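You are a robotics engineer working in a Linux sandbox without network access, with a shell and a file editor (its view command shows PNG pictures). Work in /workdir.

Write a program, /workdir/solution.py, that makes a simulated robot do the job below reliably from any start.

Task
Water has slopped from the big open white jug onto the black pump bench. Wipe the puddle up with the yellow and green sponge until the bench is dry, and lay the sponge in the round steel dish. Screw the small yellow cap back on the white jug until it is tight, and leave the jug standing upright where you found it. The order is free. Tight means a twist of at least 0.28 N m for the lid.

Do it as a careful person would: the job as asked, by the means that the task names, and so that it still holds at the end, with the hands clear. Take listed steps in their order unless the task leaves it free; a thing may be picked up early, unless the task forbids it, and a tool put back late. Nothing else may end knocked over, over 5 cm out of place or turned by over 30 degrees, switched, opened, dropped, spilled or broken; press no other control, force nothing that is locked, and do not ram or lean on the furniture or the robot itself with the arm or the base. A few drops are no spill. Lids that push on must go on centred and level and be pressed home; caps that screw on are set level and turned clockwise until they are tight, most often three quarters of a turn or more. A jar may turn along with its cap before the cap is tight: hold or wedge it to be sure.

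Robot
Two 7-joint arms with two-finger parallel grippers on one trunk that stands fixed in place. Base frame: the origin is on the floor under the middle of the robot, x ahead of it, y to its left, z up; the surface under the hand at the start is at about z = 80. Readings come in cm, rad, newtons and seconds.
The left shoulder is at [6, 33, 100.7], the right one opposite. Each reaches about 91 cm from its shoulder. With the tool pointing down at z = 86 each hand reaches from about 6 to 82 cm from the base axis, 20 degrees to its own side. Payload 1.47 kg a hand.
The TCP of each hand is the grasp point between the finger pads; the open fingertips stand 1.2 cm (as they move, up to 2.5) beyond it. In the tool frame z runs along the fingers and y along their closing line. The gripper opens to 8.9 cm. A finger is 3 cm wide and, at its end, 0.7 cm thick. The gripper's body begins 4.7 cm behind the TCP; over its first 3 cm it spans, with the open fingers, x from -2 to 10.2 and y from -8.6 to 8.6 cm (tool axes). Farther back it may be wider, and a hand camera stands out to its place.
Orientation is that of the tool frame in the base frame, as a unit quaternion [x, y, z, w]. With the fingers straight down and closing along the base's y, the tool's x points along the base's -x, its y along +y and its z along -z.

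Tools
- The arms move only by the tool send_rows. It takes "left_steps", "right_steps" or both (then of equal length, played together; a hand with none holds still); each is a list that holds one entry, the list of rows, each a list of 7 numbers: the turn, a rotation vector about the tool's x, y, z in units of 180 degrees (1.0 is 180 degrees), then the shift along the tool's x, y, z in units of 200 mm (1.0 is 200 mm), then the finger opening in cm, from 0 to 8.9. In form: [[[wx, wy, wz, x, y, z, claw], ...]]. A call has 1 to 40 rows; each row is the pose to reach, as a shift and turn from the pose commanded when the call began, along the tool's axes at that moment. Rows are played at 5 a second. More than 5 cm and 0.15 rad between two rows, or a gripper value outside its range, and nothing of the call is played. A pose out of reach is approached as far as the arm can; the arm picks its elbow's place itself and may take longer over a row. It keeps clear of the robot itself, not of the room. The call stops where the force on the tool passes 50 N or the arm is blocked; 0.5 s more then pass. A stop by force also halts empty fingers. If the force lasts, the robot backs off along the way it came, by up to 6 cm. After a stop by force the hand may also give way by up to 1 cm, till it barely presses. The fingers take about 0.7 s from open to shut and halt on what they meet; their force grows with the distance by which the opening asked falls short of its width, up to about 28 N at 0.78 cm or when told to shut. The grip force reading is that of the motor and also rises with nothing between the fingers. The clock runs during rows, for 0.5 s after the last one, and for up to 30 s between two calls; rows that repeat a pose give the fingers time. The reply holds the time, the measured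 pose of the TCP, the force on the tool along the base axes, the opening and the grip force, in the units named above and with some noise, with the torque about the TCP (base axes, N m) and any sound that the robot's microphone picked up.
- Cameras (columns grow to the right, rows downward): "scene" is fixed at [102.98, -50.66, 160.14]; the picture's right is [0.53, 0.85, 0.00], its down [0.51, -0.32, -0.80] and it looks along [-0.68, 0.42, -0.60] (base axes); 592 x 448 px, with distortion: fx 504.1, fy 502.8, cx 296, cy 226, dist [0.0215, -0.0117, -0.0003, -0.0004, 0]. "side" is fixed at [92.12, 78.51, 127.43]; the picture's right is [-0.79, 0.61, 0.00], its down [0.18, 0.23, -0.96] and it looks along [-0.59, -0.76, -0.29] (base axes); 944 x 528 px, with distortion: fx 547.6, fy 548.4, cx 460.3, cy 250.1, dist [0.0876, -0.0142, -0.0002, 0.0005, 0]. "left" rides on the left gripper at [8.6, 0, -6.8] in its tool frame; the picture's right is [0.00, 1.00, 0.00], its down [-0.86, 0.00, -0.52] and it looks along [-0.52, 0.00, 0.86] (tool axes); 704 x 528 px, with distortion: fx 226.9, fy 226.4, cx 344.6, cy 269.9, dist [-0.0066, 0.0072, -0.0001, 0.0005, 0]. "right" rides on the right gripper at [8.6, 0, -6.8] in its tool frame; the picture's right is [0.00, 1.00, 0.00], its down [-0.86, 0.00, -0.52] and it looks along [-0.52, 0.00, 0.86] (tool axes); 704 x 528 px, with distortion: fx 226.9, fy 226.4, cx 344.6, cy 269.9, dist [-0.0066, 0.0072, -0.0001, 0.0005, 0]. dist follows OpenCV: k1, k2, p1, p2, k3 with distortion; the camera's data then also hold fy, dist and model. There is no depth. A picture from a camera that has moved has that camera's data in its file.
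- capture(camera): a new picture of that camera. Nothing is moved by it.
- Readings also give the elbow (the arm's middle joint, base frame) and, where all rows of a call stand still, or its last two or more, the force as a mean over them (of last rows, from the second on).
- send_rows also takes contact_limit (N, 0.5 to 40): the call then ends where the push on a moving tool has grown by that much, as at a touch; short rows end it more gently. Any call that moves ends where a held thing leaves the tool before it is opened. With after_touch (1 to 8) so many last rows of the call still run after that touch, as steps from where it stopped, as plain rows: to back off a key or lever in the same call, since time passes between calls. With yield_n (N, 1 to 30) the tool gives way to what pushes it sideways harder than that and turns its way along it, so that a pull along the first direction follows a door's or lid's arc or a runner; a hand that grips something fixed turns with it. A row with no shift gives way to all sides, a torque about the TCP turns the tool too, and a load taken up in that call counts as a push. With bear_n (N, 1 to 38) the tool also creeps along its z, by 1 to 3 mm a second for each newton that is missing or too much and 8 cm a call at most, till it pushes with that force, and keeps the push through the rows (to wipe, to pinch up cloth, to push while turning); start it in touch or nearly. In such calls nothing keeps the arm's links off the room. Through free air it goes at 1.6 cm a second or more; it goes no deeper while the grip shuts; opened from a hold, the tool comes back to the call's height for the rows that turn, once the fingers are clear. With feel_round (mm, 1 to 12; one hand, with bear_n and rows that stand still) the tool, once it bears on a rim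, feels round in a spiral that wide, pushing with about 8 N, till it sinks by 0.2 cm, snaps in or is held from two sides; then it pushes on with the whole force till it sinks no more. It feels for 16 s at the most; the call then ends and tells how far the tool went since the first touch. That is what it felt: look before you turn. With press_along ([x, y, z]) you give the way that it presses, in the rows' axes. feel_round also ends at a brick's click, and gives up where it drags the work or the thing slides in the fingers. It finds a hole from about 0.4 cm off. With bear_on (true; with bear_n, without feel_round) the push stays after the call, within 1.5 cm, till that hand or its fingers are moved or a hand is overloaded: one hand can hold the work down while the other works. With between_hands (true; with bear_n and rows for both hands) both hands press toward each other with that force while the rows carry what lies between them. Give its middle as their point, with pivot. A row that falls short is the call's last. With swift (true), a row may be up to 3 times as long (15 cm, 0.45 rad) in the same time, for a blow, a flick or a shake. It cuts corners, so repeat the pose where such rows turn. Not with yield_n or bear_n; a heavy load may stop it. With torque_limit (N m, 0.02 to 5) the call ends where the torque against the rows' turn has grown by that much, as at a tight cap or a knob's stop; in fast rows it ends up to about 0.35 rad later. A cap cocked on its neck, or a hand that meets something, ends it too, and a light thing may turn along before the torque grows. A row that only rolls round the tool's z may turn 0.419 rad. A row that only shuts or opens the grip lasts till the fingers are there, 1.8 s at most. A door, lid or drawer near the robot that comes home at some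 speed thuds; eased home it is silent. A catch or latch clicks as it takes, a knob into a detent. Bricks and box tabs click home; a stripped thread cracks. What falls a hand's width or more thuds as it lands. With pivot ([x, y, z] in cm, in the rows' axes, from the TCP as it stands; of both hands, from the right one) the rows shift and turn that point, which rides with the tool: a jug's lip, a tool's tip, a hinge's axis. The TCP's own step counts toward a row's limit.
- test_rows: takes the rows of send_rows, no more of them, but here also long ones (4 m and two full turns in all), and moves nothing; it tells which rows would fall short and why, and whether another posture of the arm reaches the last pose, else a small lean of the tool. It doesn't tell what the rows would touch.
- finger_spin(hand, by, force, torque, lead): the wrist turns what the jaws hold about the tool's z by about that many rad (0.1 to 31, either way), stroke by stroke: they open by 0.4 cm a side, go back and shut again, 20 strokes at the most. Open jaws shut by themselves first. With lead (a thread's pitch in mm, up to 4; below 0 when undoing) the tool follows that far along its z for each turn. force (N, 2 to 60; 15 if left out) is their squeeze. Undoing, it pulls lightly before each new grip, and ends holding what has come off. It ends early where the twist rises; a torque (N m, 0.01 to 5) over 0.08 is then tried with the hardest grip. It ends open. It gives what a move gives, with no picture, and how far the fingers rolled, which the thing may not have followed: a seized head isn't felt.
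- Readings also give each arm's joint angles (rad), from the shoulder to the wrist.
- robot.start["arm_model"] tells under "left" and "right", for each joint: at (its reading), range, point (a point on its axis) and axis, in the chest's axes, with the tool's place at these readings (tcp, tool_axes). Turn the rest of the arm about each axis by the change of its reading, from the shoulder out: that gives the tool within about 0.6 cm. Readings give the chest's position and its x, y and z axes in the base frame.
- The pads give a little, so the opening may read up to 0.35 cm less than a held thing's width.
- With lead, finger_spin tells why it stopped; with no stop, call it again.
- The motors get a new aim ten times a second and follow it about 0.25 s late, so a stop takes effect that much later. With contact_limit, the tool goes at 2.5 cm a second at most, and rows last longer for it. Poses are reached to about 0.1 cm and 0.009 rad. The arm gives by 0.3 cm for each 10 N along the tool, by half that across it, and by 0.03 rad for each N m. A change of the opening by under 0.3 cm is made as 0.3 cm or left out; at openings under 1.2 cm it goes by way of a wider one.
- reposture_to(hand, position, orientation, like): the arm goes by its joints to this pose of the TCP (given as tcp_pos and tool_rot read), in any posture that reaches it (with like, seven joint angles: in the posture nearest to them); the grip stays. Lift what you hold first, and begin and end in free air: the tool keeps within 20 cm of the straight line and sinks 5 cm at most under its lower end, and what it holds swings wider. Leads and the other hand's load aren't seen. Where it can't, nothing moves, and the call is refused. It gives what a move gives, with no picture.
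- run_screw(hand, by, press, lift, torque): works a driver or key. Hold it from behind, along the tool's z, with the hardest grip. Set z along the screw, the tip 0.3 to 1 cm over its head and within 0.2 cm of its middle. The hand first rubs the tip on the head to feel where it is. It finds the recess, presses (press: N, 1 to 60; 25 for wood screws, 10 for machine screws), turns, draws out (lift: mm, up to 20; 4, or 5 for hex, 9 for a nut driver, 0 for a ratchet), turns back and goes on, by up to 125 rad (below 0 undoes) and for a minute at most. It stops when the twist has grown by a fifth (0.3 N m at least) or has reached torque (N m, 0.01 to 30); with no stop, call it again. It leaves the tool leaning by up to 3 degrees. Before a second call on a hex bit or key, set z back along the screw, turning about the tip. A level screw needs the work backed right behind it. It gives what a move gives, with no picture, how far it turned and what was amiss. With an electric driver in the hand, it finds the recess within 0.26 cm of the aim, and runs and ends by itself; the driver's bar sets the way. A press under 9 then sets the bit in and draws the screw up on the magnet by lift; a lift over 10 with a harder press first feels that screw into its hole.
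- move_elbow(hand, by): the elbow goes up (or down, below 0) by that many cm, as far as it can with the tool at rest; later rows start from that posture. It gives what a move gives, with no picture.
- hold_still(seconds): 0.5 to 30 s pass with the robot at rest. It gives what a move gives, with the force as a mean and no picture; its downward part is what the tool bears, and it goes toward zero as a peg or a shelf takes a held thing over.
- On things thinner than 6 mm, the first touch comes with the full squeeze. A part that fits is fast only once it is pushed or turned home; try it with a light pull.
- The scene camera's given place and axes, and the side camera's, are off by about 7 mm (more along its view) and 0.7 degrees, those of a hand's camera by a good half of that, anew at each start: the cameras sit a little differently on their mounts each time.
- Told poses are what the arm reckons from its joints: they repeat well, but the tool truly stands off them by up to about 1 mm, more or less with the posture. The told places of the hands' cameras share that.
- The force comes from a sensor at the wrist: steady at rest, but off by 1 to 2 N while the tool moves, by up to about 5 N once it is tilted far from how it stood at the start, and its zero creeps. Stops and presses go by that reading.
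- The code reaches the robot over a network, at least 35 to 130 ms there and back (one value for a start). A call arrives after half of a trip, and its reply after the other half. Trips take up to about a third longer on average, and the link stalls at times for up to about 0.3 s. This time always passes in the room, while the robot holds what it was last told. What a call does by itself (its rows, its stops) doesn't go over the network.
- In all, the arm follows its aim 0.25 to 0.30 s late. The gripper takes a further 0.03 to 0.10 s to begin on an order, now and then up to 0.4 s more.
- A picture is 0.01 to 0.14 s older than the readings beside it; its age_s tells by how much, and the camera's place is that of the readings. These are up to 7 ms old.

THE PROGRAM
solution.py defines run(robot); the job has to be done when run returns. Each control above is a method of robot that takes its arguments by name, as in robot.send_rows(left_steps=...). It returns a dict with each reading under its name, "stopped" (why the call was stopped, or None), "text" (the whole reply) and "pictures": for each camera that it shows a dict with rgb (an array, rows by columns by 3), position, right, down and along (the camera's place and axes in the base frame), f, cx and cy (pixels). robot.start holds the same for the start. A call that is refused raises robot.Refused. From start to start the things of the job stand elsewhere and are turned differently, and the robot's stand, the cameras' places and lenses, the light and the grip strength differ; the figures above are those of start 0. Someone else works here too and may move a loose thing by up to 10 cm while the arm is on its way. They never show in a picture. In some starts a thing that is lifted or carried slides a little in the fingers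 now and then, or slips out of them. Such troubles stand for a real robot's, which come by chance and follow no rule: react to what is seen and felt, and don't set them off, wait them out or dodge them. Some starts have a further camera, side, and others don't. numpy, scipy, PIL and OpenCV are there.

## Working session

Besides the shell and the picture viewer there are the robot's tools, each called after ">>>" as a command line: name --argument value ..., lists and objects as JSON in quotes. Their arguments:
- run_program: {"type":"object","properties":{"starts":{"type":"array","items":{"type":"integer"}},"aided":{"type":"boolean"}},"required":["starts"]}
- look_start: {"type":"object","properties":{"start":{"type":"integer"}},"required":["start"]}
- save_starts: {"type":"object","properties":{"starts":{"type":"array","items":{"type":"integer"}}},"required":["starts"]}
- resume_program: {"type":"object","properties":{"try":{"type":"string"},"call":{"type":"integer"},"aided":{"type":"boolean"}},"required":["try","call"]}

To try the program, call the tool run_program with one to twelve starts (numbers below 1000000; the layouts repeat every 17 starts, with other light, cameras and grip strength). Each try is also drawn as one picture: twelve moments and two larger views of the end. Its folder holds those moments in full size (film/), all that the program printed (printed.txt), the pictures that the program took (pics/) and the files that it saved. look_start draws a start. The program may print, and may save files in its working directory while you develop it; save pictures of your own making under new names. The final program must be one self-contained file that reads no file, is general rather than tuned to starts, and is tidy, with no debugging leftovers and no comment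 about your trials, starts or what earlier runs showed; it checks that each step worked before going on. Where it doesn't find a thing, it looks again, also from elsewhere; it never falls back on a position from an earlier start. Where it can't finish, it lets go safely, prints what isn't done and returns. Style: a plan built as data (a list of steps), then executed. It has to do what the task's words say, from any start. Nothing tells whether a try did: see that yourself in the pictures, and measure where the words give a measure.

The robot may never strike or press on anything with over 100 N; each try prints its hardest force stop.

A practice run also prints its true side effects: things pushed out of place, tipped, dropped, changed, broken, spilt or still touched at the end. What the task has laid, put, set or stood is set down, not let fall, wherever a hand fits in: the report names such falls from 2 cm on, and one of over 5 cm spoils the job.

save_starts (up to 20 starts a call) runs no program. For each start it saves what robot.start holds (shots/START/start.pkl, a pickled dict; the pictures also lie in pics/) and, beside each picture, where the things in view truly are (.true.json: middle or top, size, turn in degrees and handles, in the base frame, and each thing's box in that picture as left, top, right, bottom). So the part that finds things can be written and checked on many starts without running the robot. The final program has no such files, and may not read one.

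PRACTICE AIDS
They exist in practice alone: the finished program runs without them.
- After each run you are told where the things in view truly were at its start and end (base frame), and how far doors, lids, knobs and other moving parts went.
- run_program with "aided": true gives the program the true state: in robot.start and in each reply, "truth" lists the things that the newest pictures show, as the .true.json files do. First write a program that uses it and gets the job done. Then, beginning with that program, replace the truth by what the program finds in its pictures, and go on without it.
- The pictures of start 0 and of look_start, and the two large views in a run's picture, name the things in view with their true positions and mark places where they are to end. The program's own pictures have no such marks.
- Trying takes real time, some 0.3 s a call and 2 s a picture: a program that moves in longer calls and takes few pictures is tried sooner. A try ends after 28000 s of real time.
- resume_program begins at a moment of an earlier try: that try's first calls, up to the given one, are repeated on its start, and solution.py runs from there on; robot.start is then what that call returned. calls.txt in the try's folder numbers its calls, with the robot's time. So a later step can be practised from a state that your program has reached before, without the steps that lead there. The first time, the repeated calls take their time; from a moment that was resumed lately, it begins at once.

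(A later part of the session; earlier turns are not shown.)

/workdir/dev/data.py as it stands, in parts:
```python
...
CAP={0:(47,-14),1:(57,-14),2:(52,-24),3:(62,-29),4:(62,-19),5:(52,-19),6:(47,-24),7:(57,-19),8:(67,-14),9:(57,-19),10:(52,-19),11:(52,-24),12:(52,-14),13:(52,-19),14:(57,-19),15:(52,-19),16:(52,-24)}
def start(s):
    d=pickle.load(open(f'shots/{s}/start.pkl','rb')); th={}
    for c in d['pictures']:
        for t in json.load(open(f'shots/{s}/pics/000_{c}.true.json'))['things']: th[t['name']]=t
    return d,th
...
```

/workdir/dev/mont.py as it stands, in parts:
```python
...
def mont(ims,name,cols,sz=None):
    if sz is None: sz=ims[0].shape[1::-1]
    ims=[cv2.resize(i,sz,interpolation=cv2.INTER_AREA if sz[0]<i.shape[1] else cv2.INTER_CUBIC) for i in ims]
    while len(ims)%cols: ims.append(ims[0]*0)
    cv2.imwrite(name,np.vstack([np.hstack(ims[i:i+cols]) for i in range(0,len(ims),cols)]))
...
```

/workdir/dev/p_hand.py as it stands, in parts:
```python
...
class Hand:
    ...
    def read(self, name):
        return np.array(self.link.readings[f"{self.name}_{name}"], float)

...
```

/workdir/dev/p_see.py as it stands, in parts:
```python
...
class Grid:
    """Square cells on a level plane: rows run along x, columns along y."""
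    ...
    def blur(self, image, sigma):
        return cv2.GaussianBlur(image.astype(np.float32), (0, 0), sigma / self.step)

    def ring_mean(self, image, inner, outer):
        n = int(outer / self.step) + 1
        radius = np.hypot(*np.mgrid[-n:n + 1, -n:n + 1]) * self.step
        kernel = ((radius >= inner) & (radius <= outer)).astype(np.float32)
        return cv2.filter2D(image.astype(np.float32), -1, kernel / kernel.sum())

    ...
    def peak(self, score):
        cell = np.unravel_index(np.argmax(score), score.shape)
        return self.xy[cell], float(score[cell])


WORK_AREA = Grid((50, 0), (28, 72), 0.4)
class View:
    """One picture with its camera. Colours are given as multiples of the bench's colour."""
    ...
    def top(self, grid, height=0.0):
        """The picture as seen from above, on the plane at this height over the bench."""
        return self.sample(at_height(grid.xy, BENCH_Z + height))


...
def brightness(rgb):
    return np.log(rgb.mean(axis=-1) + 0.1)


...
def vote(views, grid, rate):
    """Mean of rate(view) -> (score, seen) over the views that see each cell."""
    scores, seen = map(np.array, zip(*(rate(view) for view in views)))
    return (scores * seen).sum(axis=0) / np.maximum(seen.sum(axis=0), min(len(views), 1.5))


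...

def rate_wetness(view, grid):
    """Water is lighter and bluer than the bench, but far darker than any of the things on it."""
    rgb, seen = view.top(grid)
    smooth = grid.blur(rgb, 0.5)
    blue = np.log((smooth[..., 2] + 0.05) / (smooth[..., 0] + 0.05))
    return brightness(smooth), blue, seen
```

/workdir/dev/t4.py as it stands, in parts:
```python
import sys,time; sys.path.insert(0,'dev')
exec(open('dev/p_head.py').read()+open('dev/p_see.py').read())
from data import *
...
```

```bash
cd /workdir/dev; cat p_cal.py p_hand.py data.py mont.py
```

```text
def bench_matches(first, second, centre):
    """Rays of two views that meet the same specks of the bench's pattern."""
    grid, patch, search = Grid(centre, 22, 0.1), 18, 16
    images, usable = [], True
    for view in (first, second):
        rgb, seen = view.top(grid)
        light = brightness(rgb)
        images.append(grid.blur(light, 0.12) - grid.blur(light, 0.7))
        usable = usable & seen & (grid.blur(light, 0.6) < 0.65)
    usable = ndimage.minimum_filter(usable, 2 * patch + 7)
    edge, pairs = patch + search, []
    for i in range(edge, len(usable) - edge, patch):
        for j in range(edge, len(usable) - edge, patch):
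            if not usable[i, j]:
                continue
            fit = cv2.matchTemplate(images[1][i - edge:i + edge + 1, j - edge:j + edge + 1],
                                    images[0][i - patch:i + patch + 1, j - patch:j + patch + 1],
                                    cv2.TM_CCOEFF_NORMED)
            a, b = np.unravel_index(np.argmax(fit), fit.shape)
            if fit[a, b] > 0.6 and 0 < a < 2 * search and 0 < b < 2 * search:
                fine = [(low - high) / (2 * (low - 2 * top + high) - 1e-9)
                        for low, top, high in (fit[a - 1:a + 2, b], fit[a, b - 1:b + 2])]
                pairs.append([grid.xy[i, j], grid.xy[i, j] + (np.add([a, b], fine) - search) * grid.step])
    if not pairs:
        return np.zeros((0, 3)), np.zeros((0, 3))
    points = at_height(np.array(pairs), BENCH_Z)
    return first.rays(first.project(points[:, 0])[0]), second.rays(second.project(points[:, 1])[0])


def fit_mount(views, centre, mount):
    """The hand camera's mounting error that makes its views of the bench agree, or None."""
    for view in views:
        view.set_mount(mount)
    matches = [(a, b, *bench_matches(a, b, centre)) for a, b in combinations(views, 2)]

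    def gaps(guess):
        for view in views:
            view.set_mount(guess)
        return np.concatenate([a.hit(rays_a, BENCH_Z) - b.hit(rays_b, BENCH_Z) for a, b, rays_a, rays_b in matches])

    for tolerance in (1.0, 0.3, 0.1, 0.05):
        weight = 1 / np.sqrt(1 + np.sum(gaps(mount) ** 2, axis=1, keepdims=True) / tolerance ** 2)
        mount = least_squares(lambda guess: np.append(weight * gaps(guess) / 0.15, guess / MOUNT_ERROR), mount,
                              x_scale=MOUNT_ERROR).x
    g = np.linalg.norm(gaps(mount), axis=1)
    return mount, [len(m[2]) for m in matches], np.median(g), (g < 0.1).sum()


def edge_offsets(view, measure, points, outward, span):
    """How far along outward from each point the measure falls most steeply, and by how much."""
    along = np.linspace(-span, span, 61)
    colours, _ = view.sample(points[:, None] + along[:, None] * outward[:, None])
    fall = -ndimage.gaussian_filter1d(measure(colours), 2.5, axis=1, order=1, mode="nearest")
    return along[fall.argmax(axis=1)], fall.max(axis=1)


def fit_ring(view, measure, centre, radius, heights, span):
    """Middle and radius of a round outline, and the share of it that was found.

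    heights(ways) gives the height over the bench at which the outline runs in each direction.
    """
    ways = circle(72)
    for reach in (span, span / 2):
        points = at_height(centre + radius * ways, BENCH_Z + heights(ways))
        offsets, strength = edge_offsets(view, measure, points, at_height(ways, 0.0), reach)
        weight = np.clip(strength / (np.percentile(strength, 70) + 1e-9), 0, 1)
        terms, change = at_height(ways, 1.0), np.zeros(3)
        for tolerance in reach * np.array([0.6, 0.3, 0.15, 0.1, 0.1]):
            trust = weight / np.sqrt(1 + ((offsets - terms @ change) / tolerance) ** 2)
            change = np.linalg.lstsq(terms * trust[:, None], offsets * trust, rcond=None)[0]
        centre, radius = centre + change[:2], radius + change[2]
    return centre, radius, np.mean((np.abs(offsets - terms @ change) < 0.15 * span) & (weight > 0.2))


def ring_contrast(grid, image, radius, gap, most):
    """For each cell, by how much the image is higher just inside a ring round it than just outside."""
    steps = [grid.shifted(image, (radius - gap) * way) - grid.shifted(image, (radius + gap) * way)
             for way in circle(24)]
    return np.clip(steps, -most / 2, most).mean(axis=0) / most


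def find_mouth(view, near):
    """Middle of the jug's open mouth: a dark disc in the white."""
    grid = Grid(near, 14, 0.1)
    rgb, seen = view.top(grid, JUG_HEIGHT)
    light = grid.blur(brightness(rgb), 0.1)
    white = grid.ring_mean(light > 0.6, MOUTH_RADIUS + 0.1, MOUTH_RADIUS + 0.6)
    centre, score = grid.peak(ring_contrast(grid, -light, MOUTH_RADIUS, 0.3, 0.3) * white * seen)
    centre, radius, found = fit_ring(view, lambda colours: -brightness(colours), centre, MOUTH_RADIUS,
                                     lambda ways: JUG_HEIGHT, 0.4)
    return centre, score, radius, found


def find_cap(view, near):
    """Middle of the cap as it lies flat on the bench."""
    centre = spot_cap([view], Grid(near, 16, 0.2))
    if centre is None:
        return None
    away = centre - view.place[:2]
    centre, radius, found = fit_ring(
        view, lambda colours: np.minimum(np.minimum(colours[..., 0], colours[..., 1]) - colours[..., 2], 1.0), centre, CAP_RADIUS,
        lambda ways: np.where(ways @ away > 0, CAP_HEIGHT - 0.1, 0.0), 0.7)
    return centre, radius, found


def find_dish(view, near):
    centre, score = spot_dish([view], Grid(near, 16, 0.25))
    centre, radius, found = fit_ring(view, lambda colours: np.minimum(brightness(colours), 1.0), centre, DISH_RADIUS,
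                                     lambda ways: DISH_HEIGHT, 0.9)
    return centre, score, radius, found


def find_jug_yaw(views, centre):
    """The turn at which the jug's body stays within the white in all views."""
    yaws = np.arange(0, np.pi, 0.04)
    ways = circle(40)
    outline = ways / (np.sum((ways / (JUG_HALF - 0.3)) ** 6, axis=1, keepdims=True)) ** (1 / 6)
    points = np.array([[at_height(centre + turned(outline, yaw), BENCH_Z + height) for height in (2, 7, 12)]
                       for yaw in yaws])
    dark = 0
    for view in views:
        colours, seen = view.sample(points)
        dark = dark + ((brightness(colours) < 0.55) & seen).sum(axis=(1, 2))
    return yaws[np.argmin(ndimage.gaussian_filter1d(dark.astype(float), 3, mode="wrap"))]


# ---------------------------------------------------------------- moving

class Trouble(Exception):
    """A step did not work out."""


def pointing_down(yaw):
    return Rotation.from_euler("z", yaw).as_matrix() @ np.diag([-1.0, 1.0, -1.0])


class Link:
    """The robot and its newest readings."""

    def __init__(self, robot):
        self.robot, self.readings = robot, dict(robot.start)

    def call(self, control, **arguments):
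        try:
            reply = getattr(self.robot, control)(**arguments)
        except self.robot.Refused as refusal:
            raise Trouble(f"{control} was refused: {refusal}") from refusal
        self.readings.update(reply)
        return reply


class Hand:
    """One arm with its fingers pointing down. At yaw 0 its camera is on the robot's side."""

    WRIST_RANGE = 2.75

    def __init__(self, link, name):
        self.link, self.name = link, name
        self.side = 1 if name == "left" else -1
        self.opening = min(self.read("gripper_width"), OPEN)
        self.mount = np.zeros(6)

    def read(self, name):
        return np.array(self.link.readings[f"{self.name}_{name}"], float)

    @property
    def place(self):
        return self.read("tcp_pos")

    @property
    def axes(self):
        return Rotation.from_quat(self.read("tool_rot")).as_matrix()

    @property
    def yaw(self):
        """The yaw, counted on past a half turn as the wrist joint goes."""
        near = self.middle_yaw(self.place) + self.side * self.read("joint angles")[6]
        return near + wrap(np.arctan2(-self.axes[1, 0], -self.axes[0, 0]) - near)

    def middle_yaw(self, place):
        """The yaw at which the wrist joint is in the middle of its range."""
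        return np.arctan2(place[1] - self.side * SHOULDER[1], place[0] - SHOULDER[0]) + self.side * np.pi

    def usable_yaws(self, place, yaws):
        middle = self.middle_yaw(place)
        yaws = middle + wrap(np.asarray(yaws, float) - middle)
        return yaws[np.abs(yaws - middle) <= self.WRIST_RANGE]

    def play(self, poses, **options):
        """Go through poses (place, axes); returns why the robot stopped early, or None."""
        for first in range(0, len(poses), 40):
            place, axes = self.place, self.axes
            rows = [[*Rotation.from_matrix(axes.T @ turn).as_rotvec() / np.pi, *(spot - place) @ axes / 20,
                     self.opening] for spot, turn in poses[first:first + 40]]
            steps = {f"{self.name}_steps": [np.array(rows, float).tolist()]}
            stopped = self.link.call("send_rows", **steps, **options)["stopped"]
            if stopped:
                return stopped
        return None

    def line(self, place=None, yaw=None, step=4.0, turn=0.14, rest=0):
        start, start_yaw = self.place, self.yaw
        shift = np.zeros(3) if place is None else np.asarray(place, float) - start
        roll = 0.0 if yaw is None else yaw - start_yaw
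        count = int(max(np.linalg.norm(shift) / step, abs(roll) / turn)) + 1
        parts = np.minimum(np.arange(1, count + rest + 1) / count, 1)
        return [(start + part * shift, pointing_down(start_yaw + part * roll)) for part in parts]

    def move(self, place, yaw=None, step=4.0, rest=2):
        """A straight move through free air."""
        stopped = self.play(self.line(place, yaw, step, rest=rest))
        if stopped or np.linalg.norm(self.place - place) > 1.0:
            raise Trouble(f"the {self.name} hand did not reach {np.round(place, 1)}: {stopped}")

    def rise(self, z, step=4.0):
        if self.place[2] < z - 0.3:
            self.move(at_height(self.place, z), step=step, rest=0)

    def travel(self, place, yaw, over, step=4.0):
        """Up to a clear height, across, and down."""
        self.rise(over, step)
        self.move(at_height(place, max(over, place[2])), yaw, step, rest=2 * (place[2] >= over))
        if place[2] < over:
            self.move(place, yaw, step)

    def look(self):
        reply = self.link.call("capture", camera=self.name)
        return View(reply["pictures"][self.name], True, self.mount)
import json,pickle,glob,numpy as np,cv2
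CAP={0:(47,-14),1:(57,-14),2:(52,-24),3:(62,-29),4:(62,-19),5:(52,-19),6:(47,-24),7:(57,-19),8:(67,-14),9:(57,-19),10:(52,-19),11:(52,-24),12:(52,-14),13:(52,-19),14:(57,-19),15:(52,-19),16:(52,-24)}
def start(s):
    d=pickle.load(open(f'shots/{s}/start.pkl','rb')); th={}
    for c in d['pictures']:
        for t in json.load(open(f'shots/{s}/pics/000_{c}.true.json'))['things']: th[t['name']]=t
    return d,th
def spyaw(t):
    c=np.array(t['corners'])[:,:2]; e=max([c[1]-c[0],c[2]-c[1]],key=np.linalg.norm); return np.arctan2(e[1],e[0])
def pic(f):
    p=json.load(open(f[:-4]+'.json')); p['rgb']=cv2.imread(f)[:,:,::-1].copy(); return p
def pics(run,cam):
    return [pic(f) for f in sorted(glob.glob(f'{run}/pics/*_{cam}.png'))]
import sys,cv2,numpy as np,pickle
def load(f):
    if f.endswith('.pkl'): return pickle.load(open(f,'rb'))['pic']['rgb'][:,:,::-1].copy()
    return cv2.imread(f)
def mont(ims,name,cols,sz=None):
    if sz is None: sz=ims[0].shape[1::-1]
    ims=[cv2.resize(i,sz,interpolation=cv2.INTER_AREA if sz[0]<i.shape[1] else cv2.INTER_CUBIC) for i in ims]
    while len(ims)%cols: ims.append(ims[0]*0)
    cv2.imwrite(name,np.vstack([np.hstack(ims[i:i+cols]) for i in range(0,len(ims),cols)]))
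if __name__=='__main__':
    out,cols,sc=sys.argv[1],int(sys.argv[2]),float(sys.argv[3])
    ims=[load(f) for f in sys.argv[4:]]
    mont(ims,out,cols,(int(ims[0].shape[1]*sc),int(ims[0].shape[0]*sc)))
```

```bash
cd /workdir/dev; cat e6.py t5.py t6.py e4.py lib0.py; ls ../runs/009_start1/pics ../runs/009_start1; cat ../runs/009_start1/printed.txt; cat ../shots/1/pics/000_scene.true.json | head -80
```

```text
import pickle
def run(robot):
    link=Link(robot); L,R=Hand(link,'left'),Hand(link,'right')
    V=[View(robot.start['pictures'][c],c in('left','right')) for c in ('left','right','scene')]
    cap=spot_cap(V); dish,_=spot_dish(V); jug,_=spot_jug(V)
    T={t['name']:t for t in robot.start['truth']}
    dish=np.array(T['steel parts dish']['centre'][:2]); sp=np.array(T['sponge']['centre'][:2])
    log=[]
    def shot(h,tag):
        r=link.call('capture',camera=h.name)
        log.append((tag,r['pictures'][h.name],{t['name']:t for t in r['truth'] if t['name'] in ('lid','sponge','water jug','steel parts dish')},h.place,h.axes))
    L.travel([30,38,122],L.middle_yaw([30,38])-2.5,122)
    a=R.middle_yaw(jug)
    R.travel([*(jug+8.6*heading(a)),118],a,118); shot(R,'jug')
    a+=1.3
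    R.travel([*(jug+8.6*heading(a)),116],a,116); shot(R,'jug')
    R.travel([*cap,114],-np.pi/2,114); shot(R,'cap')
    R.travel([*cap,114],-np.pi,114); shot(R,'cap')
    R.travel([*cap,92],-np.pi/2,114); shot(R,'caplow')
    R.travel([28,-40,125],-np.pi/2,114)
    L.travel([48,5,114],0,114); shot(L,'pud')
    L.travel([*sp,112],np.pi/2,112); shot(L,'sp')
    pud=cap+[-3,24]
    L.travel([*(pud+[6,0]),98],0,112); shot(L,'pudlow')
    a=L.middle_yaw(dish)-2.6
    L.travel([*(dish+4*heading(a)),106],a,106); shot(L,'dish')
    L.travel([*dish,97],a,97); shot(L,'dish')
    pickle.dump(log,open('log.pkl','wb'))
import sys,time; sys.path.insert(0,'dev')
exec(''.join(open(f'dev/{n}.py').read() for n in ('p_head','p_see','p_cal')))
from data import *
from mont import mont
np.set_printoptions(precision=2,suppress=True,linewidth=200)
for s in (1,2,3,4,5,6,7,9,10,11,14):
    d,th=start(s); P=pics(f'runs/009_start{s}','right')
    V=[View(p,True) for p in P[1:]]; t0=time.time(); J=np.array(th['water jug']['centre'][:2])
    m,*q=fit_mount([V[i] for i in (0,1,2,4)],CAP[s],np.zeros(6))
    for v in V: v.set_mount(m)
    print(s,m[:3],np.degrees(m[3:]),q[0],'%.3f'%q[1],q[2],'%.1fs'%(time.time()-t0))
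    o=[find_mouth(v,J+2) for v in V[:3]]
    c=[find_cap(v,np.array(CAP[s])+1.) for v in V[2:]]
    S=[View(d['pictures'][c],c in('left','right')) for c in ('left','right','scene')]
    print('    mouth',*['%s s%.2f r%.2f f%.2f'%(a-J,b,c_,d_) for a,b,c_,d_ in o],'yawerr %.0f'%np.degrees(wrap(2*(find_jug_yaw(V[:3]+S[:2],J)-np.radians(th['water jug']['yaw'])))/2))
    print('    cap',*['%s r%.2f f%.2f'%(a-CAP[s],b,c_) for a,b,c_ in c])
import sys,time; sys.path.insert(0,'dev')
exec(''.join(open(f'dev/{n}.py').read() for n in ('p_head','p_see','p_cal')))
from data import *
from mont import mont
np.set_printoptions(precision=2,suppress=True,linewidth=200)
ims=[]
for s in (1,2,3,5,6,9,11,14):
    P=pics(f'runs/009_start{s}','left'); v=View(P[1],True)
    c=np.array(CAP[s])+[-3,24.]
    g=Grid(c,16,0.15)
    rgb,seen=v.top(g); L,B,_=rate_wetness(v,g)
    ins=np.linalg.norm(g.xy-c,axis=-1)<2.5; ring=(abs(np.linalg.norm(g.xy-c,axis=-1)-7.5)<1.5)
    print(s,'in',rgb[ins].mean(0),'out',rgb[ring].mean(0),'L %.2f %.2f+-%.2f'%(L[ins].mean(),L[ring].mean(),L[ring].std()),'B %.3f+-%.3f %.3f+-%.3f'%(B[ins].mean(),B[ins].std(),B[ring].mean(),B[ring].std()))
    u=lambda a:np.repeat(np.clip(a*255,0,255).astype(np.uint8)[...,None],3,2)
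    ims.append(np.vstack([np.clip(rgb*80,0,255).astype(np.uint8)[:,:,::-1],u(L+0.1),u(B*2.5+0.3),u(g.blur(rgb[...,2]-0.75*rgb[...,0],0.4))]))
mont(ims,'pics/a.png',8)
def run(robot):
    r=Rig(robot); h='left'
    T={t['name']:t for t in robot.start['truth']}
    sp=np.array(T['sponge']['centre'])[:2]; c=np.array(T['sponge']['corners'])[:,:2]
    e=[c[1]-c[0],c[2]-c[1]]; e=max(e,key=np.linalg.norm); a=np.arctan2(e[1],e[0])%np.pi
    dish=np.array(T['steel parts dish']['centre'])[:2]
    pud=np.array([44,9.8])
    r.go('right',[30,-35,128],-0.6)
    r.go(h,[*sp,100],a); r.shot(h,'sp')
    r.go(h,[*sp,86],a); r.go(h,[*sp,83.2],a,contact_limit=5); r.show(h)
    for w in (6.2,5.8,5.4,5.0,4.6):
        r.go(h,grip=w,hold=2); r.show(h,'grip %.1f'%w); r.shot(h,'g')
    r.shot('side')
    r.go(h,[*sp,92],a,hold=2); r.show(h,'lifted'); r.shot(h,'held'); tr(r,['sponge'])
    r.go(h,[pud[0],pud[1]-7,92],0); r.shot(h,'held')
    r.go(h,[pud[0],pud[1]-7,84.5],0); r.go(h,[pud[0],pud[1]-7,82],0,step=0.3,contact_limit=3); r.show(h,'touch')
    r.go(h,hold=5,bear_n=5); r.show(h,'bear');
    for k in range(4):
        z=r.pos(h)[2]
        r.go(h,[pud[0],pud[1]+(7 if k%2==0 else -7),z],0,step=1.0,bear_n=5); r.show(h,'wipe'); print(extra(r))
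        r.shot('side'); r.shot(h,'w'); tr(r,['sponge'])
        p=r.pos(h); r.go(h,p+[0,0,10]); r.shot(h,'look'); r.go(h,p+[0,0,1]); r.go(h,p,contact_limit=3)
    r.go(h,r.pos(h)+[0,0,12]); r.go(h,[*dish,95],0.3); r.go(h,[*dish,85.5]); r.go(h,[*dish,82],step=0.3,contact_limit=2); r.show(h,'dish')
    r.go(h,grip=7.5,hold=3); r.go(h,[*dish,100]); r.shot(h,'end'); tr(r,['sponge'])
    r.go(h,[*pud,95],0); r.shot(h,'dry')
import numpy as np, cv2, pickle, time
from scipy.spatial.transform import Rotation as Rot

DOWN = np.diag([-1.0, 1.0, -1.0])
def down(yaw):
    return Rot.from_euler('z', yaw).as_matrix() @ DOWN
def yaw_of(R):
    return np.arctan2(-R[1,0], -R[0,0])
def wrap(a): return (a+np.pi)%(2*np.pi)-np.pi

class Rig:
    def __init__(s, robot):
        s.robot=robot; s.last=robot.start; s.grip={h:(8.9 if robot.start[h+'_gripper_width']>8.5 else 0) for h in ('left','right')}; s.n=0
    def pos(s,h): return np.array(s.last[h+'_tcp_pos'],float)
    def rot(s,h): return Rot.from_quat(s.last[h+'_tool_rot']).as_matrix()
    def yaw(s,h):
        # unwrapped
        y=yaw_of(s.rot(h)); j=s.last[h+'_joint angles']
        guess = (j[0]+j[2]-j[6]-np.pi) if h=='right' else -(j[0]+j[2]-j[6]-np.pi)
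        return guess+wrap(y-guess)
    def rows(s,h,poses,grip):
        p0,R0=s.pos(h),s.rot(h)
        return [[*(Rot.from_matrix(R0.T@R).as_rotvec()/np.pi),*(R0.T@(p-p0)/20),float(grip)] for p,R in poses]
    def send(s,h,poses,grip=None,**kw):
        if grip is not None: s.grip[h]=grip
        for i in range(0,len(poses),40):
            rows=[[float(v) for v in r] for r in s.rows(h,poses[i:i+40],s.grip[h])]
            s.last=s.robot.send_rows(**{h+'_steps':[rows]},**kw)
            if s.last['stopped']: print('STOP',s.last['stopped']); break
        return s.last
    def go(s,h,p=None,yaw=None,grip=None,step=4.0,dyaw=0.14,hold=0,**kw):
        p0,y0=s.pos(h),s.yaw(h)
        p=p0 if p is None else np.array(p,float); yaw=y0 if yaw is None else yaw
        n=max(1,int(np.ceil(max(np.linalg.norm(p-p0)/step,abs(yaw-y0)/dyaw))))
        poses=[(p0+(p-p0)*i/n,down(y0+(yaw-y0)*i/n)) for i in range(1,n+1)]
        poses+= [poses[-1]]*hold
        return s.send(h,poses,grip,**kw)
    def shot(s,cam,tag=''):
        r=s.robot.capture(camera=cam)
        s.last=r if 'left_tcp_pos' in r else s.last
        pic=r['pictures'][cam]
        pickle.dump(dict(pic=pic,read={k:v for k,v in r.items() if k!='pictures'}),open(f'shot_{s.n:02d}_{cam}_{tag}.pkl','wb')); s.n+=1
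        return pic
    def show(s,h,tag=''):
        r=s.last
        print(tag,'t',r['clock'],h,r[h+'_tcp_pos'],'yaw %.2f'%s.yaw(h),'F',r[h+'_contact_force'],'M',r[h+'_moment'],'w',r[h+'_gripper_width'],r[h+'_gripper_force'],'j',r[h+'_joint angles'],'stop',r['stopped'])

def rays(pic,uv):
    K=np.array([[pic['f'],0,pic['cx']],[0,pic.get('fy',pic['f']),pic['cy']],[0,0,1]])
    n=cv2.undistortPoints(np.asarray(uv,float).reshape(-1,1,2),K,np.asarray(pic.get('dist',np.zeros(5)),float)).reshape(-1,2)
    return n[:,:1]*pic['right']+n[:,1:]*pic['down']+pic['along']
def onplane(pic,uv,z):
    d=rays(pic,uv); return pic['position']+d*((z-pic['position'][2])/d[:,2:])
def project(pic,P):
    q=np.asarray(P,float).reshape(-1,3)-pic['position']
    z=np.maximum(q@pic['along'],1e-3); x=q@pic['right']/z; y=q@pic['down']/z
    k1,k2,p1,p2,k3=pic['dist']; r2=x*x+y*y; g=1+r2*(k1+r2*(k2+r2*k3))
    return np.c_[pic['f']*(x*g+2*p1*x*y+p2*(r2+2*x*x))+pic['cx'],pic['fy']*(y*g+p1*(r2+2*y*y)+2*p2*x*y)+pic['cy']]
def ortho(pic,c,z,half,res):
    n=int(round(2*half/res)); a=(np.arange(n)-(n-1)/2)*res
    X,Y=np.meshgrid(c[0]+a,c[1]+a,indexing='ij')
    uv=project(pic,np.c_[X.ravel(),Y.ravel(),np.full(X.size,z)]).astype(np.float32).reshape(n,n,2)
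    return cv2.remap(pic['rgb'],uv[...,0],uv[...,1],cv2.INTER_CUBIC)
../runs/009_start1:
calls.txt
film
film.png
log.pkl
mount_right.pkl
pics
printed.txt
solution.py

../runs/009_start1/pics:
000_left.json
000_left.png
000_right.json
000_right.png
000_scene.json
000_scene.png
000_side.json
000_side.png
004_right.json
004_right.png
006_right.json
006_right.png
009_right.json
009_right.png
011_right.json
011_right.png
015_right.json
015_right.png
020_left.json
020_left.png
023_left.json
023_left.png
026_left.json
026_left.png
030_left.json
030_left.png
032_left.json
032_left.png
{"time_s": 0.0, "things": [{"name": "sponge", "centre": [42.3, -4.6, 81.6], "corners": [[37.3, -6.6, 80.3], [42.2, -10.0, 81.7], [47.3, -2.6, 82.9], [42.4, 0.8, 81.7]], "top_z": 83.2, "box": [269, 265, 308, 307]}, {"name": "steel parts dish", "centre": [54.4, 29.1, 82.1], "size": [15.0, 14.6, 4.2], "yaw": 110.0, "tilt": 0, "foot_top_z": [80.0, 84.2], "box": [371, 348, 449, 421]}, {"name": "water jug", "centre": [47.0, -31.3, 93.4], "size": [17.0, 11.8, 26.8], "yaw": -166.0, "tilt": 0, "foot_top_z": [80.0, 106.8], "handles": [[40.3, -33.0, 97.1]], "box": [140, 181, 219, 290]}]}
```

View /workdir/start0/pics/000_scene.png

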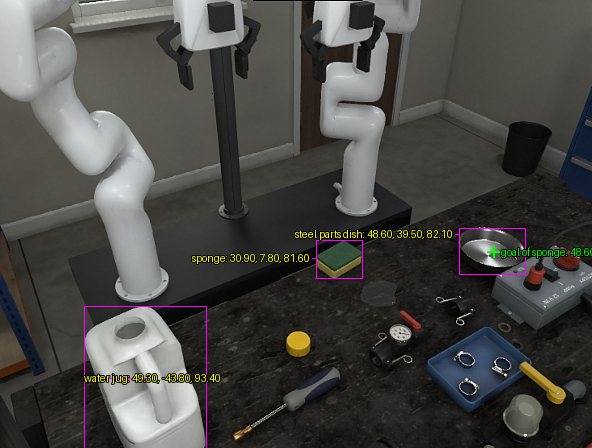

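```bash
cd /workdir; cat > dev/t7.py <<'E'
import sys,time; sys.path.insert(0,'dev')
exec(''.join(open(f'dev/{n}.py').read() for n in ('p_head','p_see','p_cal')))
from data import *
from mont import mont
np.set_printoptions(precision=2,suppress=True,linewidth=200)
R={c:[] for c in ('left','right','scene','side')}
for s in range(57):
    d,th=start(s)
    c=np.array(CAP[s%17])+[-3,24.]
    g=Grid(c,12,0.25)
    for cam in d['pictures']:
        v=View(d['pictures'][cam],cam in('left','right'))
        rgb,seen=v.top(g); sm=g.blur(rgb,0.5)
        ins=np.linalg.norm(g.xy-c,axis=-1)<2.0; ring=(abs(np.linalg.norm(g.xy-c,axis=-1)-7.5)<1.)
        if not seen[ins].all(): continue
        i=np.median(sm[ins],0); o=np.median(sm[ring],0)
        R[cam].append([s,*i,*o,np.log(i[2]/i[0])-np.log(o[2]/o[0]),np.log(i[1]/i[0])-np.log(o[1]/o[0]),np.log(i.mean()/o.mean())])
for cam,r in R.items():
    r=np.array(r); print(cam,len(r)); print(np.percentile(r[:,1:],[0,5,25,50,75,95,100],axis=0))
E
python dev/t7.py
```

```text
left 57
[[1.4  1.48 1.6  1.01 1.01 1.   0.11 0.04 0.34]
 [1.44 1.52 1.64 1.05 1.04 1.04 0.12 0.05 0.35]
 [1.51 1.6  1.72 1.09 1.09 1.08 0.14 0.05 0.38]
 [1.53 1.63 1.77 1.11 1.11 1.11 0.14 0.06 0.39]
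 [1.58 1.68 1.83 1.15 1.14 1.14 0.15 0.06 0.41]
 [1.67 1.77 1.93 1.2  1.2  1.2  0.17 0.07 0.42]
 [1.7  1.79 1.98 1.25 1.25 1.25 0.18 0.07 0.46]]
right 57
[[1.48 1.55 1.66 1.09 1.1  1.09 0.12 0.04 0.33]
 [1.49 1.58 1.73 1.11 1.11 1.1  0.12 0.04 0.34]
 [1.56 1.64 1.78 1.14 1.14 1.15 0.14 0.05 0.36]
 [1.59 1.68 1.84 1.17 1.17 1.16 0.14 0.06 0.37]
 [1.64 1.75 1.91 1.21 1.21 1.22 0.15 0.06 0.4 ]
 [1.73 1.82 1.99 1.26 1.25 1.27 0.16 0.07 0.43]
 [1.8  1.88 2.05 1.32 1.32 1.33 0.18 0.08 0.43]]
scene 57
[[1.23 1.29 1.39 0.87 0.86 0.84 0.11 0.04 0.31]
 [1.38 1.45 1.57 0.97 0.97 0.96 0.13 0.05 0.34]
 [1.45 1.54 1.68 1.07 1.06 1.05 0.14 0.06 0.36]
 [1.5  1.58 1.72 1.09 1.09 1.08 0.15 0.06 0.38]
 [1.53 1.63 1.78 1.11 1.11 1.11 0.16 0.07 0.42]
 [1.79 1.95 2.26 1.14 1.14 1.14 0.18 0.07 0.6 ]
 [2.18 2.39 2.66 1.23 1.24 1.24 0.25 0.1  0.91]]
side 57
[[1.26 1.29 1.37 0.9  0.91 0.89 0.09 0.04 0.11]
 [1.49 1.57 1.67 1.01 1.   0.99 0.12 0.05 0.37]
 [1.55 1.64 1.79 1.07 1.07 1.05 0.13 0.05 0.42]
 [1.61 1.7  1.85 1.1  1.1  1.08 0.15 0.06 0.46]
 [1.69 1.8  1.96 1.14 1.13 1.14 0.16 0.07 0.5 ]
 [1.8  1.91 2.06 1.19 1.19 1.19 0.17 0.08 0.57]
 [1.87 1.98 2.18 1.4  1.34 1.3  0.23 0.11 0.61]]
```

```bash
cd /workdir; python - <<'E'
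import re
s=open('dev/p_see.py').read()
s=s[:s.index('def rate_wetness')]+'''def wet_cells(view, grid, sigma=0.4):
    """Water is a little lighter and bluer than the bench, and darker than the things on it."""
    rgb, seen = view.top(grid)
    smooth = grid.blur(rgb, sigma) + 0.05
    light, blue, green = brightness(smooth), np.log(smooth[..., 2] / smooth[..., 0]), np.log(smooth[..., 1] / smooth[..., 0])
    return (light > 0.38) & (light < 1.0) & (blue > 0.065) & (blue < 0.27) & (np.abs(green - 0.42 * blue) < 0.035), seen


def spot_puddle(views, grid=WORK_AREA):
    def rate(view):
        wet, seen = wet_cells(view, grid)
        bench = brightness(grid.blur(view.top(grid)[0], 0.4)) < 0.45
        return grid.ring_mean(wet, 0, 3.2) * grid.ring_mean(bench & ~wet, 5.5, 7.5), seen

    return grid.peak(vote(views, grid, rate))
'''
open('dev/p_see.py','w').write(s)
E
cat > dev/t8.py <<'E'
import sys,time; sys.path.insert(0,'dev')
exec(''.join(open(f'dev/{n}.py').read() for n in ('p_head','p_see','p_cal')))
from data import *
from mont import mont
np.set_printoptions(precision=2,suppress=True,linewidth=200)
ims=[]
for s in range(57):
    d,th=start(s)
    c=np.array(CAP[s%17])+[-3,24.]
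    V=[View(d['pictures'][cam],cam in('left','right')) for cam in ('left','right','scene')]
    p,sc=spot_puddle(V)
    one=[spot_puddle([v]) for v in V]
    print(s,p-c,'%.2f'%sc,' | '.join('%.0f %.2f'%(np.linalg.norm(a-c),b) for a,b in one))
    if s<8:
        ims.append(np.vstack([ (np.clip(v.top(WORK_AREA)[0]*60,0,255)*np.where(wet_cells(v,WORK_AREA)[0][...,None],[2.5,0.5,0.5],1)).clip(0,255).astype(np.uint8)[:,:,::-1] for v in V]))
mont(ims,'pics/a.png',4)
E
python dev/t8.py
```

```text
0 [ 0.4 -0.8] 0.96 1 1.00 | 1 1.00 | 2 0.98
1 [-0.4 -0.8] 0.99 1 1.00 | 0 1.00 | 1 1.00
2 [-0.2 -1.2] 1.00 1 1.00 | 1 1.00 | 1 1.00
3 [-0.2  0.6] 0.89 1 1.00 | 1 0.96 | 2 1.00
4 [-0.2 -1. ] 0.98 1 0.99 | 1 0.98 | 1 1.00
5 [-0.6  0.2] 0.98 1 1.00 | 1 1.00 | 2 0.98
6 [-0.8 -0.8] 0.99 1 0.99 | 1 1.00 | 1 1.00
7 [-0.8  0.6] 0.95 1 0.98 | 1 0.90 | 2 0.99
8 [-0.4 -0.4] 0.97 0 1.00 | 1 0.98 | 1 0.96
9 [-0.8  0.6] 0.90 0 1.00 | 1 0.98 | 3 0.97
10 [ 1.4 -0.2] 0.93 0 1.00 | 1 1.00 | 2 1.00
11 [-0.6  0. ] 0.97 1 1.00 | 1 0.94 | 1 1.00
12 [ 0.2 -0.4] 0.98 0 1.00 | 1 0.99 | 0 1.00
13 [0.2 0.6] 0.87 1 0.99 | 69 0.97 | 3 0.97
14 [ 1.2 -0.6] 0.97 1 1.00 | 0 0.98 | 1 1.00
15 [-0.6  0.2] 0.95 1 0.98 | 70 0.99 | 2 0.98
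16 [-0.2 -1.2] 0.99 1 1.00 | 1 0.99 | 2 1.00
17 [-0.4 -0.8] 0.99 1 1.00 | 1 1.00 | 1 0.99
18 [-0.8 -0.4] 0.91 0 0.99 | 1 0.92 | 2 0.85
19 [-1.4 -0.8] 0.90 2 1.00 | 2 1.00 | 3 0.95
20 [-0.6  0.2] 0.82 1 1.00 | 1 0.96 | 70 0.75
21 [ 0.6 -1. ] 0.97 1 0.99 | 1 0.98 | 2 1.00
22 [ 0.2 -1. ] 0.99 1 1.00 | 1 1.00 | 1 1.00
23 [-0.8 -0.8] 0.99 1 0.99 | 2 1.00 | 1 0.99
24 [0.4 0.6] 0.92 0 0.98 | 1 0.94 | 1 0.98
25 [-0.8  0.4] 0.82 0 1.00 | 1 1.00 | 2 0.55
26 [-0.4 -0.6] 0.93 1 1.00 | 1 0.94 | 2 1.00
27 [18.6 67. ] 0.98 1 1.00 | 1 1.00 | 1 0.96
28 [ 0.2 -0.4] 0.98 1 1.00 | 1 1.00 | 0 1.00
29 [-0.6  0. ] 0.99 1 0.99 | 0 1.00 | 1 1.00
30 [-0.6 -1. ] 0.88 2 1.00 | 1 0.98 | 3 0.89
31 [-0.8 -0.2] 0.96 1 1.00 | 1 0.95 | 2 0.99
32 [-0.6  0.2] 0.97 1 0.98 | 1 0.97 | 1 1.00
33 [ 0.6 -0.8] 0.99 1 1.00 | 1 1.00 | 2 1.00
34 [ 0.  -1.2] 0.99 1 0.98 | 1 1.00 | 2 1.00
35 [-0.4  0. ] 0.99 0 0.99 | 0 1.00 | 0 1.00
36 [-0.2 -0.4] 0.99 1 0.99 | 1 1.00 | 1 1.00
37 [-0.2 -0.2] 0.93 1 0.97 | 1 0.90 | 1 1.00
38 [ 0.2 -1. ] 0.94 0 0.96 | 1 0.92 | 2 1.00
39 [-0.6  0.2] 0.97 1 1.00 | 1 1.00 | 2 1.00
40 [ 0.  -0.8] 0.98 0 1.00 | 2 1.00 | 1 1.00
41 [-0.4  0.2] 0.89 1 0.98 | 1 0.91 | 1 0.91
42 [-0.4 -0.4] 0.70 1 0.98 | 2 1.00 | 32 0.59
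43 [ 0.  -0.6] 0.88 2 1.00 | 1 0.98 | 2 0.84
44 [-0.6 -0.6] 0.97 1 1.00 | 1 1.00 | 2 1.00
45 [-0.2 -0.4] 0.92 2 1.00 | 1 0.98 | 1 1.00
46 [-0.2 -0.4] 1.00 1 1.00 | 1 0.99 | 0 1.00
47 [-0.2 -0.6] 0.89 2 1.00 | 2 0.92 | 1 1.00
48 [ 0.  -1.4] 0.82 1 0.96 | 2 0.91 | 2 0.87
49 [-0.2  0.2] 0.94 1 0.99 | 1 0.96 | 1 0.98
50 [-0.6  0. ] 0.92 1 1.00 | 0 1.00 | 2 0.89
51 [-1.2 -0.8] 0.93 1 1.00 | 0 1.00 | 3 0.99
52 [-0.8 -1.2] 0.97 1 1.00 | 1 1.00 | 2 1.00
53 [-0.2 -0.4] 0.97 1 1.00 | 1 1.00 | 1 0.98
54 [-0.6 -0.2] 0.93 1 1.00 | 1 0.82 | 1 1.00
55 [-1.   0.2] 0.96 1 0.96 | 1 0.97 | 2 1.00
56 [ 0.6 -0.2] 0.89 1 1.00 | 0 1.00 | 1 0.71
```

View /workdir/pics/a.png

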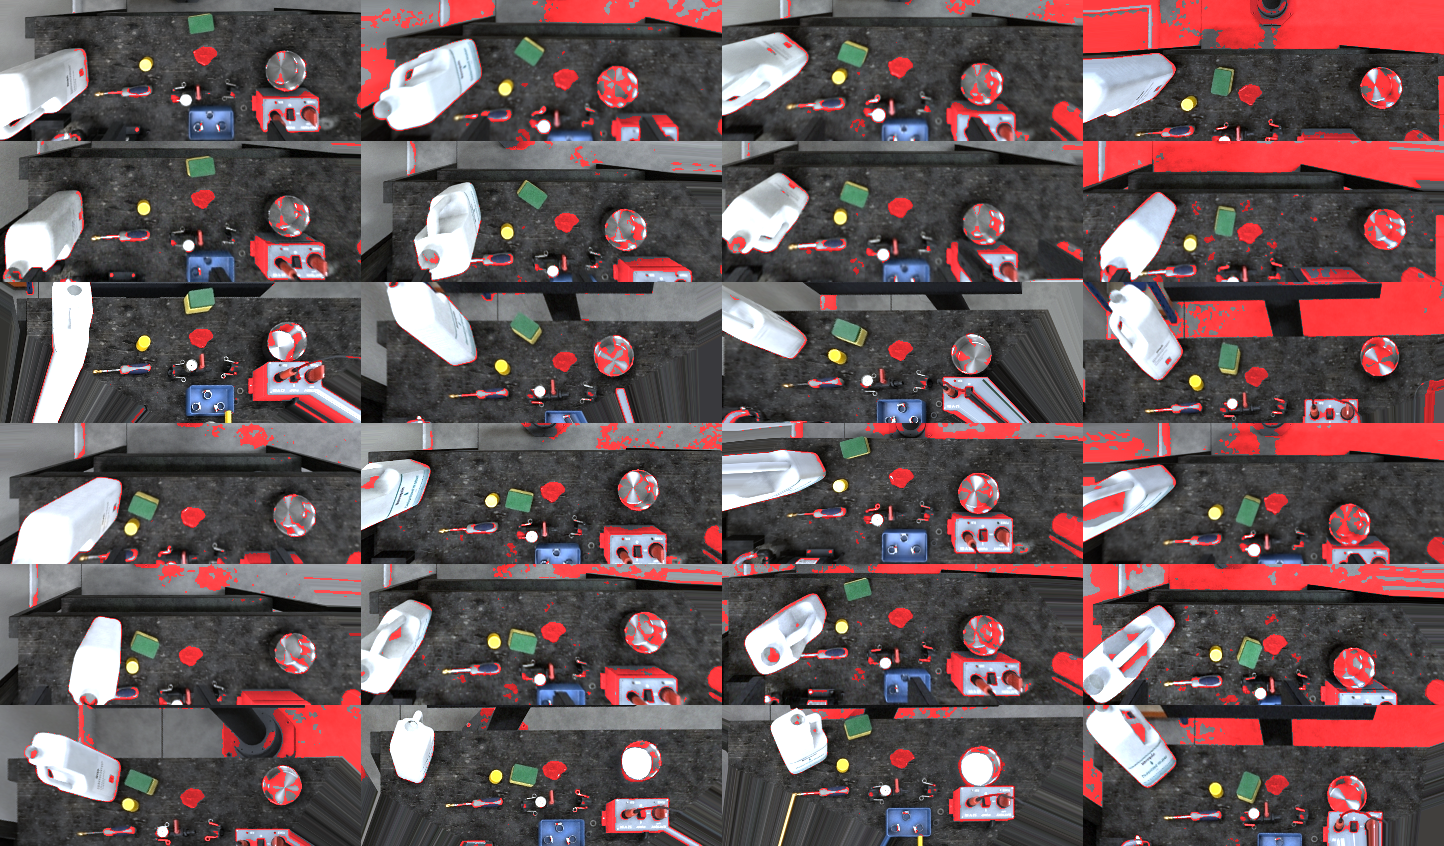

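```bash
cd /workdir; ls runs/003_start0 runs/004_start0 runs/005_start0 runs/006_start0 | head -120; cat runs/005_start0/printed.txt | cut -c1-260 | head -60
```

```text
runs/003_start0:
calls.txt
film
film.png
pics
printed.txt
shot_00_right_cap.pkl
shot_01_right_held.pkl
shot_02_right_held.pkl
shot_03_right_over.pkl
shot_04_right_over.pkl
shot_05_right_touch.pkl
shot_06_side_.pkl
shot_07_side_.pkl
shot_08_side_.pkl
shot_09_side_.pkl
shot_10_side_.pkl
shot_11_side_.pkl
shot_12_side_.pkl
shot_13_side_.pkl
shot_14_side_.pkl
shot_15_side_.pkl
shot_16_right_end.pkl
shot_17_side_.pkl
solution.py

runs/004_start0:
calls.txt
film
film.png
pics
printed.txt
shot_00_side_.pkl
shot_01_side_.pkl
shot_02_side_.pkl
shot_03_side_.pkl
shot_04_side_.pkl
shot_05_side_.pkl
shot_06_side_.pkl
shot_07_side_.pkl
shot_08_right_end.pkl
shot_09_side_.pkl
solution.py

runs/005_start0:
calls.txt
film
film.png
pics
printed.txt
shot_00_left_sp.pkl
shot_01_left_g.pkl
shot_02_left_g.pkl
shot_03_left_g.pkl
shot_04_left_g.pkl
shot_05_left_g.pkl
shot_06_side_.pkl
shot_07_left_held.pkl
shot_08_left_held.pkl
shot_09_side_.pkl
shot_10_left_w.pkl
shot_11_left_look.pkl
shot_12_side_.pkl
shot_13_left_w.pkl
shot_14_left_look.pkl
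shot_15_side_.pkl
shot_16_left_w.pkl
shot_17_left_look.pkl
shot_18_side_.pkl
shot_19_left_w.pkl
shot_20_left_look.pkl
shot_21_left_end.pkl
shot_22_left_dry.pkl
solution.py

runs/006_start0:
calls.txt
film
film.png
pics
printed.txt
shot_00_side_.pkl
shot_01_side_.pkl
shot_02_side_.pkl
shot_03_side_.pkl
shot_04_side_.pkl
shot_05_side_.pkl
shot_06_left_end.pkl
shot_07_side_.pkl
solution.py
 t 8.4 left [30.86, 7.78, 83.12] yaw 1.72 F [-0.1, -0.3, 0.1] M [0.05, -0.01, 0.01] w 8.88 0.0 j [0.52, -0.152, 0.279, 2.641, 0.068, 0.646, -0.684] stop None
grip 6.2 t 9.7 left [30.86, 7.77, 83.16] yaw 1.72 F [-0.2, 0.1, 0.9] M [0.0, -0.04, 0.0] w 6.24 2.2 j [0.52, -0.154, 0.279, 2.641, 0.07, 0.648, -0.684] stop None
grip 5.8 t 11.0 left [30.89, 7.78, 83.24] yaw 1.72 F [0.0, 0.2, 2.1] M [0.0, -0.02, 0.01] w 5.8 4.6 j [0.52, -0.155, 0.279, 2.639, 0.07, 0.649, -0.684] stop None
grip 5.4 t 12.4 left [30.9, 7.76, 83.24] yaw 1.72 F [-0.2, 0.2, 3.2] M [0.01, -0.03, 0.0] w 5.52 5.9 j [0.52, -0.155, 0.279, 2.639, 0.068, 0.649, -0.684] stop None
grip 5.0 t 13.7 left [30.93, 7.74, 83.28] yaw 1.72 F [-0.2, 0.4, 3.5] M [-0.01, -0.01, 0.0] w 5.16 6.9 j [0.518, -0.15, 0.279, 2.632, 0.068, 0.66, -0.684] stop None
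grip 4.6 t 15.6 left [30.95, 7.72, 83.31] yaw 1.72 F [-0.4, 0.5, 4.0] M [0.01, 0.01, 0.01] w 4.84 7.6 j [0.518, -0.15, 0.279, 2.632, 0.068, 0.656, -0.684] stop None
lifted t 17.5 left [30.9, 7.92, 91.92] yaw 1.72 F [0.1, -0.1, -0.1] M [0.02, 0.02, 0.0] w 4.8 6.3 j [0.529, -0.344, 0.25, 2.52, 0.103, 0.96, -0.721] stop None
   TRUE {'name': 'sponge', 'centre': [30.9, 7.9, 89.9], 'corners': [[27.2, 11.8, 88.7], [28.4, 3.2, 88.6], [34.6, 4.1, 88.6], [33.3, 12.7, 88.6]], 'top_z': 91.6}
STOP stopped in row 5 (left hand): the force on the tool changed by as much as was asked; the commanded pose now lies on the row's line, as far along as the tool got
touch t 24.0 left [43.99, 2.78, 83.57] yaw -0.00 F [-0.3, 0.1, 1.4] M [0.0, -0.01, 0.01] w 4.8 7.0 j [0.545, 0.239, 0.129, 2.152, -0.04, 0.759, -2.443] stop stopped in row 5 (left hand): the force on the tool changed by as much as was asked; the commanded pose
bear t 25.8 left [44.0, 2.8, 83.31] yaw -0.00 F [-0.5, 0.1, 3.9] M [-0.02, 0.03, 0.0] w 4.84 7.9 j [0.55, 0.239, 0.127, 2.162, -0.056, 0.738, -2.431] stop None
wipe t 29.3 left [43.98, 16.67, 83.14] yaw 0.00 F [0.1, -3.8, 5.0] M [-0.04, -0.03, 0.01] w 4.84 7.6 j [0.363, 0.037, 0.042, 2.435, 0.003, 0.668, -2.738] stop None
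left joints allow a turn about the tool's z of: [0.175, -5.76]
   TRUE {'name': 'sponge', 'centre': [44.0, 16.5, 81.6], 'corners': [[39.7, 19.6, 82.8], [39.6, 13.5, 80.4], [48.4, 13.4, 80.4], [48.4, 19.5, 82.8]], 'top_z': 83.2}
STOP stopped in row 1 (left hand): the force on the tool changed by as much as was asked; the commanded pose now lies on the row's line, as far along as the tool got
wipe t 36.9 left [44.03, 2.9, 83.2] yaw -0.00 F [-0.4, 3.0, 4.5] M [0.07, -0.01, 0.01] w 4.84 7.6 j [0.51, 0.241, 0.164, 2.164, -0.065, 0.737, -2.424] stop None
left joints allow a turn about the tool's z of: [0.698, -6.283]
   TRUE {'name': 'sponge', 'centre': [44.0, 3.1, 81.6], 'corners': [[39.7, 6.2, 80.4], [39.6, 0.0, 82.8], [48.4, -0.1, 82.8], [48.5, 6.0, 80.4]], 'top_z': 83.2}
STOP stopped in row 1 (left hand): the force on the tool changed by as much as was asked; the commanded pose now lies on the row's line, as far along as the tool got
wipe t 44.5 left [44.01, 16.75, 83.24] yaw -0.00 F [0.2, -2.9, 4.3] M [-0.09, -0.01, 0.0] w 4.84 7.4 j [0.305, 0.035, 0.098, 2.433, -0.007, 0.672, -2.733] stop None
left joints allow a turn about the tool's z of: [0.349, -5.76]
   TRUE {'name': 'sponge', 'centre': [44.0, 16.6, 81.6], 'corners': [[39.7, 19.7, 82.8], [39.6, 13.6, 80.4], [48.4, 13.5, 80.4], [48.5, 19.6, 82.8]], 'top_z': 83.2}
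STOP stopped in row 1 (left hand): the force on the tool changed by as much as was asked; the commanded pose now lies on the row's line, as far along as the tool got
wipe t 52.1 left [44.0, 2.9, 83.16] yaw 0.00 F [0.4, 3.2, 4.7] M [0.06, -0.01, 0.01] w 4.84 7.4 j [0.464, 0.246, 0.211, 2.159, -0.073, 0.744, -2.419] stop None
left joints allow a turn about the tool's z of: [0.698, -6.283]
   TRUE {'name': 'sponge', 'centre': [44.0, 3.1, 81.6], 'corners': [[39.7, 6.2, 80.4], [39.6, 0.0, 82.8], [48.3, -0.1, 82.8], [48.5, 6.0, 80.4]], 'top_z': 83.2}
STOP stopped in row 1 (left hand): the force on the tool changed by as much as was asked; the commanded pose now lies on the row's line, as far along as the tool got
STOP stopped in row 4 (left hand): the force on the tool changed by as much as was asked; the commanded pose now lies on the row's line, as far along as the tool got
dish t 62.7 left [48.59, 39.47, 85.04] yaw 0.30 F [0.0, 0.1, 0.8] M [0.01, 0.01, 0.0] w 4.8 6.5 j [0.037, 0.047, -0.188, 2.353, 0.019, 0.742, -3.005] stop stopped in row 4 (left hand): the force on the tool changed by as much as was asked; the commanded pose n
   TRUE {'name': 'sponge', 'centre': [48.5, 39.6, 83.0], 'corners': [[43.3, 41.1, 81.7], [45.1, 35.4, 81.7], [53.6, 38.0, 84.3], [51.9, 43.8, 81.7]], 'top_z': 84.6}
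```

```bash
cd /workdir; python dev/mont.py pics/a.png 3 0.9 runs/003_start0/shot_01_right_held.pkl runs/003_start0/shot_03_right_over.pkl runs/003_start0/shot_05_right_touch.pkl runs/005_start0/shot_08_left_held.pkl runs/005_start0/shot_11_left_look.pkl runs/005_start0/shot_21_left_end.pkl
```

```text
(no output)
```

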